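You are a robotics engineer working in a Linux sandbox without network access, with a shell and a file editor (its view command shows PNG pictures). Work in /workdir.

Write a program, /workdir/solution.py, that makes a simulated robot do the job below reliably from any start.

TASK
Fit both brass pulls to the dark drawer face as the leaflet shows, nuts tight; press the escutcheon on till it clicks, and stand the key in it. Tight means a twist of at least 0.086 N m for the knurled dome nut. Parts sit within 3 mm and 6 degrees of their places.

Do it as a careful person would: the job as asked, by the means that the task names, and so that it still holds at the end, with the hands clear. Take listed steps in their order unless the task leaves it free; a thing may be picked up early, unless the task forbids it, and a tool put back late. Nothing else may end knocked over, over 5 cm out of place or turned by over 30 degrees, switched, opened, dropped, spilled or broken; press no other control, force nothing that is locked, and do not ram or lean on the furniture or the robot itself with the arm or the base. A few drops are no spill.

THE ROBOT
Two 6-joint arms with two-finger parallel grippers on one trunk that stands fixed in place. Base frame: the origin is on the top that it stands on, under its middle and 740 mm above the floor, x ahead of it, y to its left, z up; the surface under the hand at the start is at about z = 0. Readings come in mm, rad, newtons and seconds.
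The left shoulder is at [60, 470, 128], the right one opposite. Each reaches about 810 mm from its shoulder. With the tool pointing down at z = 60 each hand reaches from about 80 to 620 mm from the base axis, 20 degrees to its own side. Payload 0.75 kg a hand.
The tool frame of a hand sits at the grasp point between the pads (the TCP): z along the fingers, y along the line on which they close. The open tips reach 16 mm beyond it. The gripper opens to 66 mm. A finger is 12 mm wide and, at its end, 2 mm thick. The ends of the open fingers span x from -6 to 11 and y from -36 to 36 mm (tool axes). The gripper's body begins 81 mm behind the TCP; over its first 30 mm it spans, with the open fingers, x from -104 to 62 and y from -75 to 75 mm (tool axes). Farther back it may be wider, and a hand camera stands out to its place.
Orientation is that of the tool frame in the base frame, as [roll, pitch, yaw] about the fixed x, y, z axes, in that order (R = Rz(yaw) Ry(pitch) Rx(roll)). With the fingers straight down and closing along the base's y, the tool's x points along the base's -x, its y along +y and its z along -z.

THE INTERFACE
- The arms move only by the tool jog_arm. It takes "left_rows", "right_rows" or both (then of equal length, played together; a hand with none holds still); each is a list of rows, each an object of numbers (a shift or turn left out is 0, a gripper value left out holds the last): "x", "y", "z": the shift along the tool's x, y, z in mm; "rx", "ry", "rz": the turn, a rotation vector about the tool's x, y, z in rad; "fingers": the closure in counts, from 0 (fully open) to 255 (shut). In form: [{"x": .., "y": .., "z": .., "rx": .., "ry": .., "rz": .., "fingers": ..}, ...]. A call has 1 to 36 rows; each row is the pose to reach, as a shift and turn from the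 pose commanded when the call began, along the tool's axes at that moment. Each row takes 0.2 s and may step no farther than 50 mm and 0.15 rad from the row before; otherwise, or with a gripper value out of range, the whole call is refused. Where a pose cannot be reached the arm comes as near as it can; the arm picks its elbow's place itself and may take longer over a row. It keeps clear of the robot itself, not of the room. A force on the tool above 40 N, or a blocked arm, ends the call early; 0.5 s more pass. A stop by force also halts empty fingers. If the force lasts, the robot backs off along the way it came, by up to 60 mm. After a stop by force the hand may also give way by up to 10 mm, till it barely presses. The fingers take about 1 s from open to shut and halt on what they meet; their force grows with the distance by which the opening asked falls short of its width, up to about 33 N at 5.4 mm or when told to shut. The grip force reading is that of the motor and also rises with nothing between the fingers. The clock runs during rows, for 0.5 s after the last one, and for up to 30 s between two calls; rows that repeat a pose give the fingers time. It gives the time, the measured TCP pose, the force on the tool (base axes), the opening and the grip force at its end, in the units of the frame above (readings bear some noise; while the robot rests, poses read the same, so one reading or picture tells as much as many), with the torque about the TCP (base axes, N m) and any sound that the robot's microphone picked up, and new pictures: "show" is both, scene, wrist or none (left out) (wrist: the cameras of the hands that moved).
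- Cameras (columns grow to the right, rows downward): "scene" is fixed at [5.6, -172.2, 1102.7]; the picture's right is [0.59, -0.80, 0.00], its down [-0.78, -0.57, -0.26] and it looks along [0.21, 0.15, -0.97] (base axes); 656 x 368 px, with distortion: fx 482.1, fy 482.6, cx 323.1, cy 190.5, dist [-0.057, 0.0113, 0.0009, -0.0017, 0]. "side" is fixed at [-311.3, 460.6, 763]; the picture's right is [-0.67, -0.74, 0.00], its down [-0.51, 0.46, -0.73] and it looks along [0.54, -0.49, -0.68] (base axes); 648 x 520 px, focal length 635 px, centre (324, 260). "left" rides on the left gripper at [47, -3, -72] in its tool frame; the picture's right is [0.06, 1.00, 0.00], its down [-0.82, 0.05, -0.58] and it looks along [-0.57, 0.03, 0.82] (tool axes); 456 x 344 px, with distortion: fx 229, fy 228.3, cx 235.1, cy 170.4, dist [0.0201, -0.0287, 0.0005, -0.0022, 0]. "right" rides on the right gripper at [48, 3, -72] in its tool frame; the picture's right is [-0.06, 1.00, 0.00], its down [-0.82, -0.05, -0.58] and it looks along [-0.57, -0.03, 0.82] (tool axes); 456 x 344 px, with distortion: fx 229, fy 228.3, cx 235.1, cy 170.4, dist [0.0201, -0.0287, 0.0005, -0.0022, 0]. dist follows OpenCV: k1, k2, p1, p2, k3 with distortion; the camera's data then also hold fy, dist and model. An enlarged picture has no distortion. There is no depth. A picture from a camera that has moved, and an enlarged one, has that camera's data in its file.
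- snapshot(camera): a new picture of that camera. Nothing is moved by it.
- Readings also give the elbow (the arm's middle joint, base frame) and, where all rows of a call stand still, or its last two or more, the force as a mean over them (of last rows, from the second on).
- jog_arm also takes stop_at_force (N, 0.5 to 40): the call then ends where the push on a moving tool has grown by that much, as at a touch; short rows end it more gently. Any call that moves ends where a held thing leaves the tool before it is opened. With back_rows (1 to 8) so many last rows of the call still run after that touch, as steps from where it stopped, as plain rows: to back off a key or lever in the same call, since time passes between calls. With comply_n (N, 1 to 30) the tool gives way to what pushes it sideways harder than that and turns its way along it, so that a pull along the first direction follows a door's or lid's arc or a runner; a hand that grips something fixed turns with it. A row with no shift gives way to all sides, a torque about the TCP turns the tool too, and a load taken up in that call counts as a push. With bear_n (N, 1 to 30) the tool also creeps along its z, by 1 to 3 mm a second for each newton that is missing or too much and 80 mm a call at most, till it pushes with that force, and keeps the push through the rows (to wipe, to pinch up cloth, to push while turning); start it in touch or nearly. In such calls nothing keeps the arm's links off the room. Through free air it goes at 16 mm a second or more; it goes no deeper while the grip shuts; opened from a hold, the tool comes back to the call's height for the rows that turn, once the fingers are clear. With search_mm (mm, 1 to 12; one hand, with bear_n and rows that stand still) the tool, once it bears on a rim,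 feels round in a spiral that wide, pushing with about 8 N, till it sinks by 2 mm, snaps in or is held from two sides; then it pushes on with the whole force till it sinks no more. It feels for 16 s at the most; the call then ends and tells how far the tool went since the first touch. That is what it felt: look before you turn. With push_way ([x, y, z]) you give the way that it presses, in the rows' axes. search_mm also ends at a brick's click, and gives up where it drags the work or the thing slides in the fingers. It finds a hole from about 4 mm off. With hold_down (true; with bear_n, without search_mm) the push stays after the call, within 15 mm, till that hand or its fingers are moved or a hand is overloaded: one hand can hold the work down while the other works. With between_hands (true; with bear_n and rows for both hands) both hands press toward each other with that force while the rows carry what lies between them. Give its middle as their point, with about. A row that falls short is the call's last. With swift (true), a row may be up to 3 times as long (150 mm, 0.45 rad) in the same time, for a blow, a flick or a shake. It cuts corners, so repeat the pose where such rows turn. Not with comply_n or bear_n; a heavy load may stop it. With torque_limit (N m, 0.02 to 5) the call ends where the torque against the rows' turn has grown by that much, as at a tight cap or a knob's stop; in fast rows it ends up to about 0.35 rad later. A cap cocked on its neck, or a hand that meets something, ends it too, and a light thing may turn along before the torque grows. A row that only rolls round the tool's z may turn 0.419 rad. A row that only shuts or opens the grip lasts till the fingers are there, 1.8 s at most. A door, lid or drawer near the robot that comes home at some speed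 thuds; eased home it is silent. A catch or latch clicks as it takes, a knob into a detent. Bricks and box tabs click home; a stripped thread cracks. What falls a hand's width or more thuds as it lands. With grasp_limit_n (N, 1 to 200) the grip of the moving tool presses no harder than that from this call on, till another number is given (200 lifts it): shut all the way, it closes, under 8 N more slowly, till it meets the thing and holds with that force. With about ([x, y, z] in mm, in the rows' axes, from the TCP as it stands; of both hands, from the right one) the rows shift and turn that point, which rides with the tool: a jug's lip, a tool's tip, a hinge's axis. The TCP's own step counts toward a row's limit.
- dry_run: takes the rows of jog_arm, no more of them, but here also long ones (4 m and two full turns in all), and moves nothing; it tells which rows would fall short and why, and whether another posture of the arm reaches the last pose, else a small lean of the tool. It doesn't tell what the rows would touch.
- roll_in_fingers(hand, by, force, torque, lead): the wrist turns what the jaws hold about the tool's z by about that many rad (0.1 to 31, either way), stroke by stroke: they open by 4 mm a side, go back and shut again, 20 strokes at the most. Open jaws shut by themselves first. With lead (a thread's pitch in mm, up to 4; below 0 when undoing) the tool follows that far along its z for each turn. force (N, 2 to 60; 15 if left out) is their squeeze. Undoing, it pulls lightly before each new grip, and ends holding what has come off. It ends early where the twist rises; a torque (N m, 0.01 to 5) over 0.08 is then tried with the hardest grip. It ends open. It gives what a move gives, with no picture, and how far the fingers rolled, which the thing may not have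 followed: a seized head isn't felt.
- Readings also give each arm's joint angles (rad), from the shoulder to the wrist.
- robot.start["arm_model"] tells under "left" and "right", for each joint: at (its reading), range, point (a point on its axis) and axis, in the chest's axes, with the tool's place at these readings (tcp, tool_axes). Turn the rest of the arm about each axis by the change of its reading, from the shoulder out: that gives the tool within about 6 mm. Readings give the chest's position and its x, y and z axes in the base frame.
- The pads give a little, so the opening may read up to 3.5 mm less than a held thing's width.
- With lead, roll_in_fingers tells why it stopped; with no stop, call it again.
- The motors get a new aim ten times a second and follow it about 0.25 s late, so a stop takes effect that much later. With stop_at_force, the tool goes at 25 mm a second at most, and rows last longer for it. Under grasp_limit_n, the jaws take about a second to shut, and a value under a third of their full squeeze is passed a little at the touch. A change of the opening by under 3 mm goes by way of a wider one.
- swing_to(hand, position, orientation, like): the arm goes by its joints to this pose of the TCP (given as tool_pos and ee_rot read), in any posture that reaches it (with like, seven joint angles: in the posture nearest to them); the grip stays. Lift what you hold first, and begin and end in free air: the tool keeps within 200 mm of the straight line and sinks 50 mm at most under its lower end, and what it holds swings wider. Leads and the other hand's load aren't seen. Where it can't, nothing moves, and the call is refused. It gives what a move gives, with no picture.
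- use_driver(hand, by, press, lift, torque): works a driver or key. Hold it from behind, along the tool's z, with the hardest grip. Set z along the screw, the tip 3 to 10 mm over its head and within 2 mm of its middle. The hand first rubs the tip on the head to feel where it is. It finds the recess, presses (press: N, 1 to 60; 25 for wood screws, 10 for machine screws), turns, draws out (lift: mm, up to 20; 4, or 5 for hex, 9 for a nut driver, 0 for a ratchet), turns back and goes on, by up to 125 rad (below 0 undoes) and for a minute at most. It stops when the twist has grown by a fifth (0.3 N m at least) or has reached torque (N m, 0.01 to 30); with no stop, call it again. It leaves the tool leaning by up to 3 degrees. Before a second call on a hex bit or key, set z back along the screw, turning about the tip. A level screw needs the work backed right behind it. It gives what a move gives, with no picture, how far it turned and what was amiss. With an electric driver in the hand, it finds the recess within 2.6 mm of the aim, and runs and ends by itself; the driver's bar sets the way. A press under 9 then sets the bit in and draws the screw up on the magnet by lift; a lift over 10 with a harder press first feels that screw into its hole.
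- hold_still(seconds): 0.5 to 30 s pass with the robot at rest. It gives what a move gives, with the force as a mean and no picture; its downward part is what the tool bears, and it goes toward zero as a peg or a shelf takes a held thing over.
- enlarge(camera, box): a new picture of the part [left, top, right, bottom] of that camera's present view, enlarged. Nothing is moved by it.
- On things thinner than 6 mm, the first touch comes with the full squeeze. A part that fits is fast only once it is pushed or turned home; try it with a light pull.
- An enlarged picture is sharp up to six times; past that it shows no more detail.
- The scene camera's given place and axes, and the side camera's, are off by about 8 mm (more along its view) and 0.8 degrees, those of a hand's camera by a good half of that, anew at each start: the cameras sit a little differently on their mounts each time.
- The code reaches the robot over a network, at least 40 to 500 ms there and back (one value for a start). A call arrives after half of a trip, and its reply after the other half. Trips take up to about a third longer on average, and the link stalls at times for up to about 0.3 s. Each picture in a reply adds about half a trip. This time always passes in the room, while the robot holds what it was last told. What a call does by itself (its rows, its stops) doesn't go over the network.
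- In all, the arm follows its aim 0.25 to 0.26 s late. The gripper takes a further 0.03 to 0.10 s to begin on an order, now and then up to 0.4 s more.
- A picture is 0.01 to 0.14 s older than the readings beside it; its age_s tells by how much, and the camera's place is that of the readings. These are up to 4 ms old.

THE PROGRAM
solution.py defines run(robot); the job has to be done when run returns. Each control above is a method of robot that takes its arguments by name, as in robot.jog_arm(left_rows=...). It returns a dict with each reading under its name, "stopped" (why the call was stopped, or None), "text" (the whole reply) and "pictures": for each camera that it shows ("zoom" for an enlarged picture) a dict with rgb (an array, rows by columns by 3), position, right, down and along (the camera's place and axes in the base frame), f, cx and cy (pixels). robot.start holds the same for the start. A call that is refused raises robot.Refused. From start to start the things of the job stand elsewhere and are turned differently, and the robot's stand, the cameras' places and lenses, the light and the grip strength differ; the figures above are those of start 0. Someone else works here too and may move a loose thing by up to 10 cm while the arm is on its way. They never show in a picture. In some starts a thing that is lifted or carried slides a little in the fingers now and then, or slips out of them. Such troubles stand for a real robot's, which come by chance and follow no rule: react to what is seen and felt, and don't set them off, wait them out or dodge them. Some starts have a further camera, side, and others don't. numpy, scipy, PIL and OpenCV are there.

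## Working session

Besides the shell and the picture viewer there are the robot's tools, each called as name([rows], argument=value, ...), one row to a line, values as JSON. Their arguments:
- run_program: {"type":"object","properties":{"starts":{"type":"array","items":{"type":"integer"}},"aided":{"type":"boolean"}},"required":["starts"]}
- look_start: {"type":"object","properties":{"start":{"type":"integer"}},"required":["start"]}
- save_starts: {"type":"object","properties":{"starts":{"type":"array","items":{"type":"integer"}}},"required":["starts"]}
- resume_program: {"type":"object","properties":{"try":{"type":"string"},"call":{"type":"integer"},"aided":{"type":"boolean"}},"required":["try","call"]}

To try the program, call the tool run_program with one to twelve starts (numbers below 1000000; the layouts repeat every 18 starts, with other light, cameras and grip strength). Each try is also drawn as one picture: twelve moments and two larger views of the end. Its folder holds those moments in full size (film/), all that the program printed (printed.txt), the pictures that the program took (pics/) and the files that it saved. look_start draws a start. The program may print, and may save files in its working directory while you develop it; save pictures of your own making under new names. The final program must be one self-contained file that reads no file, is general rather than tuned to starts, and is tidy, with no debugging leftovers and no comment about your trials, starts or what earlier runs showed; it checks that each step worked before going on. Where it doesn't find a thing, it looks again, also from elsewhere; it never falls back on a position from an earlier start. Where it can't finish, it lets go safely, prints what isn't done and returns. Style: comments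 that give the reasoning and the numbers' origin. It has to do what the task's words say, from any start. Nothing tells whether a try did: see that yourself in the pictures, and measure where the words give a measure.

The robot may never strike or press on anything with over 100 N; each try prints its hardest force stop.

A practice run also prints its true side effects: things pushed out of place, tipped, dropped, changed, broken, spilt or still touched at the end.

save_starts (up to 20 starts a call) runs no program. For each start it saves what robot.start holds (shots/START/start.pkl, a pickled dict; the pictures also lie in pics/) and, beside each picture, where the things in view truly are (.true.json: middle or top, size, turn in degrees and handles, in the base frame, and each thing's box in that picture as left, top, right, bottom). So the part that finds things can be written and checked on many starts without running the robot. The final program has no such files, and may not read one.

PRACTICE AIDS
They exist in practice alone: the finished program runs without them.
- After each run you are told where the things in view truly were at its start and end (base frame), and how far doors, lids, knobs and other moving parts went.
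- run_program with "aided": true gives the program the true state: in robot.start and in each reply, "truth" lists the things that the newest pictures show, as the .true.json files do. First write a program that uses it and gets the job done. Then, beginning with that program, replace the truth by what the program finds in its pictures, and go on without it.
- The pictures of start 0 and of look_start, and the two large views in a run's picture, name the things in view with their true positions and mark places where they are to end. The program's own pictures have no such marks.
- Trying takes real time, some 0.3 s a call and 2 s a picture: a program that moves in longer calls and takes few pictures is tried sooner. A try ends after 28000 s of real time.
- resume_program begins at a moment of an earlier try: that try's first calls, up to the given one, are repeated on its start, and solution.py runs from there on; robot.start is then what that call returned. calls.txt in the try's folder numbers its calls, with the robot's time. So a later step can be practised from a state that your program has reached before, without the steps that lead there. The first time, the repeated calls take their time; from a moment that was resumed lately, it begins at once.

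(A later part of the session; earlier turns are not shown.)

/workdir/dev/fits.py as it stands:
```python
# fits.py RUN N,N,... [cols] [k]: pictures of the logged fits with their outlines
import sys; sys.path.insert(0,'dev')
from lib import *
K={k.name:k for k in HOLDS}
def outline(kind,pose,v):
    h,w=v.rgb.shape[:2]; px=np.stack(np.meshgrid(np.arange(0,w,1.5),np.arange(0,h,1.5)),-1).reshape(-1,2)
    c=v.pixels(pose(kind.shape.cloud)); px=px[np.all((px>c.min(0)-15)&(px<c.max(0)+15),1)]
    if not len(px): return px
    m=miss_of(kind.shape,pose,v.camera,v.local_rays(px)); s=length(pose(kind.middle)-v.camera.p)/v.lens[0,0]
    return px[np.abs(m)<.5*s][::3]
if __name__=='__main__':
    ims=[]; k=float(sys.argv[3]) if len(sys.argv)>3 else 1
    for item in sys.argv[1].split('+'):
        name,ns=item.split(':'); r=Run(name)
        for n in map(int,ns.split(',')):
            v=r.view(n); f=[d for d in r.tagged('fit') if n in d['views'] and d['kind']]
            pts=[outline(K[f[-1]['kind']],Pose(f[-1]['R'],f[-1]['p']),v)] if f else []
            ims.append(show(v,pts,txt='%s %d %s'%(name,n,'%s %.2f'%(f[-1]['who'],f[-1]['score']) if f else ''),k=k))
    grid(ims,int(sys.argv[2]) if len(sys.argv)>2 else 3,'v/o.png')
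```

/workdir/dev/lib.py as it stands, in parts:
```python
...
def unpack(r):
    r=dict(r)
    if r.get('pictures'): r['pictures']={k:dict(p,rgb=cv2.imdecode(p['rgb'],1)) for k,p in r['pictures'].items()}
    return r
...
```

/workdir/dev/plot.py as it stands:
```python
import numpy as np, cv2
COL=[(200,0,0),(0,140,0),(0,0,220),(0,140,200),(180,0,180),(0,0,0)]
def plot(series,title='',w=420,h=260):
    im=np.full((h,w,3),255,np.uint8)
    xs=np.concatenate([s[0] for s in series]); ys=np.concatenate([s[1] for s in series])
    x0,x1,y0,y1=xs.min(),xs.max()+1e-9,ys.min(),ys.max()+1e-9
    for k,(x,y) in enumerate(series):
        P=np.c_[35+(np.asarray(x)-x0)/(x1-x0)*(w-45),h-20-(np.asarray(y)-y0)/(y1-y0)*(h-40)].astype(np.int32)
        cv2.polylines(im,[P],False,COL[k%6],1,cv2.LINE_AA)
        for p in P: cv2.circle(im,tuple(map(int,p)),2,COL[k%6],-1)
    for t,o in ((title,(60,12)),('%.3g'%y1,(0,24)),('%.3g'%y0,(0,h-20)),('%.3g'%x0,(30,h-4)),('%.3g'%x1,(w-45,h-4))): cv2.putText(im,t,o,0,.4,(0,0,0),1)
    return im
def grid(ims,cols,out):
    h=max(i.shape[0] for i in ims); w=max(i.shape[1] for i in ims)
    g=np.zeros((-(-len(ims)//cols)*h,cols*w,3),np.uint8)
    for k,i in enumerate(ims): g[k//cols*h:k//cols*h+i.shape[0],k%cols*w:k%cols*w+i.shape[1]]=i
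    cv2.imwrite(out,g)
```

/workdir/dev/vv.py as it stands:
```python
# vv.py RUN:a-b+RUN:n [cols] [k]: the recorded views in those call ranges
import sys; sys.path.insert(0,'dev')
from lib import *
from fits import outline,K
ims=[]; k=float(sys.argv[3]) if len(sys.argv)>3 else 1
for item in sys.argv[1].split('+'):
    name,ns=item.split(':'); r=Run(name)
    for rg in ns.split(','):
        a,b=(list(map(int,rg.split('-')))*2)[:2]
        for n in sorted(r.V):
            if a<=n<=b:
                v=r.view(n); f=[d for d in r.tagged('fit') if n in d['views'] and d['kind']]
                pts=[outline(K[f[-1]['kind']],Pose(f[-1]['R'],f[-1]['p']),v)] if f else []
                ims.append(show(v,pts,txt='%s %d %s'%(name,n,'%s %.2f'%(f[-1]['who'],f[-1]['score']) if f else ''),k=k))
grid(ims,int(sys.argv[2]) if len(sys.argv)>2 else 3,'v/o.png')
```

```bash
cd /workdir; python - <<'E'
import sys; sys.path.insert(0,'dev')
from lib import *
with open('runs/028_start66/rec.pkl','rb') as h: st=unpack(pickle.load(h)[2])
print(list(st)); print({k:v for k,v in st['pictures']['left'].items() if k!='rgb'}); print(st['text'][:1500]); print(st['arm_model']['left'])
E
cat dev/harness.py
```

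```text
['stopped', 'text', 'time_s', 'left_tool_pos', 'left_ee_rot', 'left_contact_force', 'left_torque', 'left_finger_gap', 'left_gripper_force', 'left_joint angles', 'left_elbow', 'right_tool_pos', 'right_ee_rot', 'right_contact_force', 'right_torque', 'right_finger_gap', 'right_gripper_force', 'right_joint angles', 'right_elbow', 'chest position', 'chest axes', 'pictures', 'arm_model']
{'position': array([362.6, 389.3, 301.1]), 'right': array([-0.06,  1.  ,  0.01]), 'down': array([0.83, 0.05, 0.56]), 'along': array([ 0.56,  0.04, -0.83]), 'f': 229.0, 'cx': 235.1, 'cy': 170.4, 'fy': 228.3, 'dist': array([ 0.02, -0.03,  0.  , -0.  ,  0.  ]), 'model': 'radial', 'age_s': 0.048}
time_s: 0.0
left_tool_pos: [407.6, 391.5, 231.5]
left_ee_rot: [3.136, -0.019, 3.14]
left_contact_force: [-0.3, -0.3, -0.3]
left_torque: [-0.02, 0.01, -0.02]
left_finger_gap: 66.0
left_gripper_force: 0.0
left_joint angles: [0.222, 0.003, 0.0, 1.557, 0.0, 1.604, 0.22]
left_elbow: [116.6, 457.3, 430.0]
right_tool_pos: [394.7, -470.7, 202.0]
right_ee_rot: [-3.138, -0.021, -3.136]
right_contact_force: [-0.9, 1.1, 0.4]
right_torque: [-0.01, -0.01, 0.02]
right_finger_gap: 66.0
right_gripper_force: 0.2
right_joint angles: [0.0, -0.065, 0.0, 1.735, -0.003, 1.492, -0.005]
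right_elbow: [100.0, -470.5, 430.4]
chest position: [0.0, 0.0, 127.9]
chest axes: [[1.0, 0.0, 0.0], [0.0, 1.0, 0.0], [0.0, 0.0, 1.0]]
{'at': [0.22201, 0.00314, 0.0, 1.55614, -0.00052, 1.60326, 0.21991], 'range': [[-3.05433, 3.05433], [-1.81514, 1.22173], [0.0, 0.0], [0.03491, 3.10669], [-3.05433, 3.05433], [-1.8326, 2.19911], [-3.05433, 3.05433]], 'point': [[60.0, 470.0, -48.0], [60.0, 470.0, 0.0], [60.0, 470.0, 0.0], [119.0, 456.7, 299.8], [314.1, 412.6, 302.2], [411.6, 390.6, 303.3], [409.5, 391.2, 198.6]], 'axis': [[0.0, 0.0, -1.0], [0.2202, 0.9755, 0.0], [0.0, 0.0, 0.0], [0.2202, 0.9755, 0.0], [-0.9754, 0.2202, -0.0116], [0.2202, 0.9755, 0.0006], [0.0203, -0.0052, 0.9998]], 'slides': [False, False, False, False, False, False, False], 'tcp': [407.7, 391.6, 103.6], 'tool_axes': [[-0.9998, 0.0013, 0.0195], [0.0014, 1.0, 0.0051], [-0.0195, 0.0052, -0.9998]]}


# ======== development only ========
import pickle, time, traceback, sys, base64, zlib
np.set_printoptions(precision=2, suppress=True, linewidth=170)
class Rec:
    """Records every reply; pictures go in as PNG."""
    def __init__(s, robot):
        s._r = robot; s.start = robot.start; s.Refused = robot.Refused; s._f = open('rec.pkl', 'wb'); s.n = 0; s.t = 0; s.k = 0
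        s._put('start', {}, robot.start)
    def _put(s, name, kw, r):
        r = dict(r)
        if r.get('pictures'):
            r['pictures'] = {k: dict(p, rgb=cv2.imencode('.png', p['rgb'], [cv2.IMWRITE_PNG_COMPRESSION, 1])[1]) for k, p in r['pictures'].items()}
        s.t = r.get('time_s', s.t)
        if s._f.tell() > 35e6: s.k += 1; s._f = open('rec%d.pkl' % s.k, 'wb')
        pickle.dump((name, kw, r), s._f); s._f.flush()
    def __getattr__(s, name):
        def call(**kw):
            r = s.last = getattr(s._r, name)(**kw); s.n += 1; s._put(name, kw, r); return r
        return call
REC = [None]; _LOG = []; _DATA = []
def log(*a):
    if not _LOG: _LOG.append(open('log.txt', 'w'))
    print('[%d %.0f]' % (REC[0].n, REC[0].t), *a, file=_LOG[0], flush=True)
def keep(tag, **kw):
    if not _DATA: _DATA.append(open('data.pkl', 'wb'))
    pickle.dump(dict(kw, tag=tag, n=REC[0].n), _DATA[0]); _DATA[0].flush()
_follow = Arm.follow
def _follow_logged(s, path, rest=2, learn=False):
    kw = dict(rest=rest, learn=learn)
    q0 = s.q; learned = s.learned.copy()
    try: _follow(s, path, **kw)
    finally: keep('follow', arm=s.name, q0=q0, path=np.array(path), aim=s.aim, q=s.q, learned=learned, kw=kw, F=s.reply[s.name + '_contact_force'], T=s.reply[s.name + '_torque'])
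Arm.follow = _follow_logged
```

```bash
cd /workdir; awk -F'[][ ]+' '$2>=228 && $2<=520' runs/028_start54/log.txt | grep -v "CHECK\|sighted\|identify" | cut -c1-130; python dev/vv.py 028_start54:230-465 4 0.7
```

```text
[234 340]   ways tipped_grips 29 best 2.5
[234 340]  PICK bail left [171.5 354.8   2. ] y79 t3 tool t11 q5 -0.3
[239 369]    fit pick bail [171.8 354.7   2.2] y79 t3 0.95
[240 372]    settle in 0 [ 6.9 -3.  12.3]
[241 374]    sink 3.0 [ 5.7 -2.6  8.1] [-2  1  1]
[242 376]    sink 3.0 [ 3.9 -0.9  4.6] [-1  1  2]
[243 377]    sink 3.0 [ 3.8 -1.1  4.2] [-2  3 12]
[243 377]    lower left 4.2
[243 377] TROUBLE the fingers land on something beside the bail
[254 390]  PICK bail left [168.5 355.3   1.9] y80 t3 tool t3 q5 -2.2
[259 402]    fit pick bail [168.8 355.4   2. ] y80 t3 0.95
[260 406]    settle in 0 [ 5.5 -4.5 11.7]
[261 407]    sink 3.0 [ 4.8 -4.1  9.1] [0 0 2]
[262 409]    sink 3.0 [ 4.2 -3.6  7.3] [0 0 8]
[263 411]    sink 3.0 [ 4.4 -3.7  7.3] [-7  4 18]
[263 411]    lower left 7.3
[263 411] TROUBLE the fingers land on something beside the bail
[272 425]   ways square_grips 0 best 99.0
[334 425]   ways tipped_grips 44 best 2.4
[334 425]  PICK bail left [169.  355.3   2.1] y80 t4 tool t11 q5 -0.3
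[338 458]    fit pick bail [169.  355.3   2.1] y80 t4 0.96
[341 464]    settle in 2 [ 6.8 -4.8 11.9]
[342 466]    sink 3.0 [ 4.8 -4.   8.1] [-2  1  1]
[343 468]    sink 3.0 [ 3.6 -3.6  5.2] [0 0 2]
[344 469]    sink 3.0 [ 4.  -3.7  4.2] [-1  1 12]
[344 469]    lower left 4.2
[344 469] TROUBLE the fingers land on something beside the bail
[353 482]   ways square_grips 0 best 99.0
[414 482]   ways tipped_grips 47 best 1.4
[414 482]  PICK bail left [166.5 355.4   1.9] y81 t3 tool t15 q5 0.5
[418 514]    fit pick bail [166.4 355.6   1.9] y81 t3 0.97
[419 517]    settle in 0 [ 3.6 -6.3 11.5]
[420 518]    sink 3.1 [ 1.9 -4.9  7. ] [0 3 0]
[421 520]    sink 3.1 [ 1.4 -3.9  3.9] [-2  3  9]
[422 522]    sink 3.1 [ 1.6 -4.   3.6] [-4  3 20]
[422 522]    lower left 3.6
[423 523]    shut 0.3
[425 526] TROUBLE the fingers shut to 0.3 mm, which is not a bail
[436 540]  PICK bail left [165.5 356.7   1.8] y80 t3 tool t3 q5 -2.2
[440 550]    fit pick bail [165.4 356.8   1.9] y80 t3 0.95
[441 553]    settle in 0 [ 5.9 -4.9 13.4]
[442 555]    sink 3.0 [ 5.1 -4.  11.2] [1 1 3]
[443 556]    sink 3.0 [ 3.9 -3.2  8.4] [1 0 3]
[444 558]    sink 3.0 [ 3.9 -3.   7.3] [-5  6 14]
[444 558]    lower left 7.3
[445 560]    shut 0.0
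[447 563] TROUBLE the fingers shut to 0.0 mm, which is not a bail
[459 580]  PICK bail left [162.2 356.1   1.7] y80 t2 tool t2 q5 -2.2
[464 594]    fit pick bail [162.3 356.5   1.8] y80 t2 0.95
[466 599]    settle in 1 [ 6.4 -6.3 13.6]
[467 601]    sink 3.0 [ 5.3 -7.  10.2] [2 0 1]
[468 602]    sink 3.0 [ 4.4 -5.7  7.7] [-2  1  7]
[469 604]    sink 3.0 [ 3.5 -4.6  5.5] [ 0 -2  3]
[470 606]    sink 3.0 [ 1.3 -2.4  1.8] [1 1 2]
[471 607]    sink 3.0 [ 0.9 -2.2  0.5] [-1  0  9]
[472 609]    sink 2.8 [ 1.  -2.2  0.3] [-3  3 16]
[472 609]    lower left 0.3
[473 610]    shut 7.0
[474 612]   held [ 1.1 38.  12.3] y-180 t179 gap 6.8 32.9
[474 612]  MOUNT bail left [320.1   9.   40. ]
[477 620]    fit in_hand bail [261.3  65.5  74.5] y-89 t1 0.98
[477 620]   in hand moved [ 0.1  0.  -0.7] [ 0.1 -0.6 -0.2] gap 6.8
[480 626]    settle in 2 [-0.1 -0.5  3.9]
[481 628]    sink 10.9 [ 0.3 -0.4 -4.1] [2 0 8]
[482 630]    sink 5.9 [ 0.3 -0.4 -4.1] [-3  3 10]
[482 630]    lower left -0.1
[487 636]    fit is_seen bail [320.7   8.   40. ] y-90 t0 0.93
[488 638] DONE bail t=638
[493 644]   ways square_grips 1 best 0.1
[493 644]  PICK bail left [164.2 185.8   2.2] y119 t3 tool t3 q5 -0.1
[497 651]    fit pick bail [164.5 185.8   2.3] y119 t3 0.97
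[499 655]    settle in 1 [ 2.2 -5.1 14.1]
[500 657]    sink 7.1 [ 0.8 -2.6  5.8] [0 4 2]
[501 659]    sink 7.1 [-0.1  0.4 -0.5] [-2  6  8]
[502 661]    sink 1.8 [-0.1  0.4 -0.5] [-4  4 11]
[502 661]    lower left -0.5
[503 662]    shut 7.0
[504 664]   held [  3.1 -38.   12.2] y0 t180 gap 7.0 32.4
[504 664]  PUT bail left [196.9 -33.6   4.5] y-144 t0 tool t-0
[507 674]    sink 7.5 [ -23.1 -206.7   -1.2] [-2  6  6]
[507 674]    lower left -1.2
[510 678]  PICK bail right [197.2 -33.1   4. ] y-144 t0 tool t-0 q5 0.7
[515 692]    fit pick bail [196.8 -34.6   3.8] y-144 t0 0.94
[517 697]    settle in 1 [ 0.6  3.9 15.3]
[518 699]    sink 17.3 [-0.1 -0.3 -0.8] [ 0 -2  2]
[519 701]    sink 1.2 [-0.2 -0.4 -1. ] [ 0 -2  1]
[519 701]    lower left -1.0
[520 702]    shut 7.0
```

View /workdir/v/o.png

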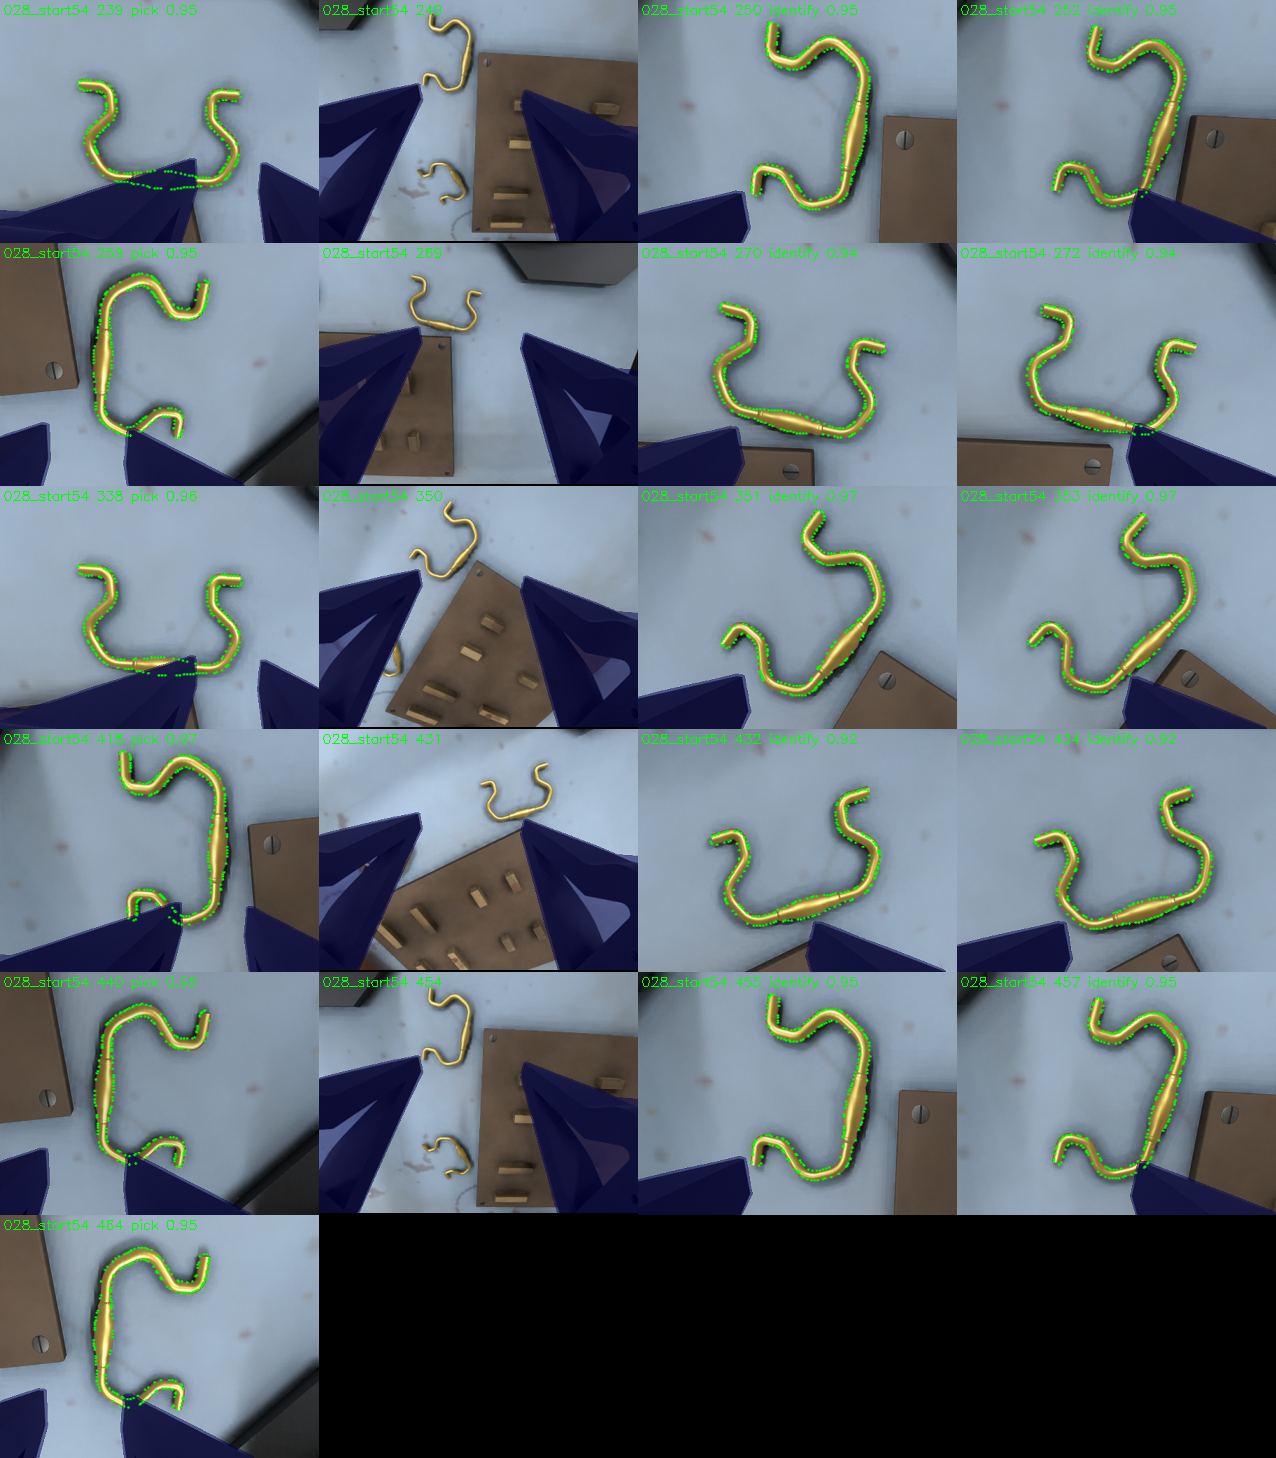

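```bash
cd /workdir && ls && wc -l src/* && ls runs | tail -15
```

```text
dev
mont.py
pics
runs
shots
solution.py
src
start0
truth.py
v
   140 src/10_math.py
   207 src/20_view.py
   124 src/30_shapes.py
   170 src/40_parts.py
   353 src/50_arm.py
   249 src/55_room.py
   157 src/60_calibration.py
   185 src/65_finding.py
   293 src/70_plans.py
   201 src/80_job.py
   476 src/90_fitting.py
  2555 total
027_start10
027_start15
027_start5
027_start8
028_start52
028_start53
028_start54
028_start59
028_start61
028_start62
028_start65
028_start66
028_start68
028_start77
028_start84
```

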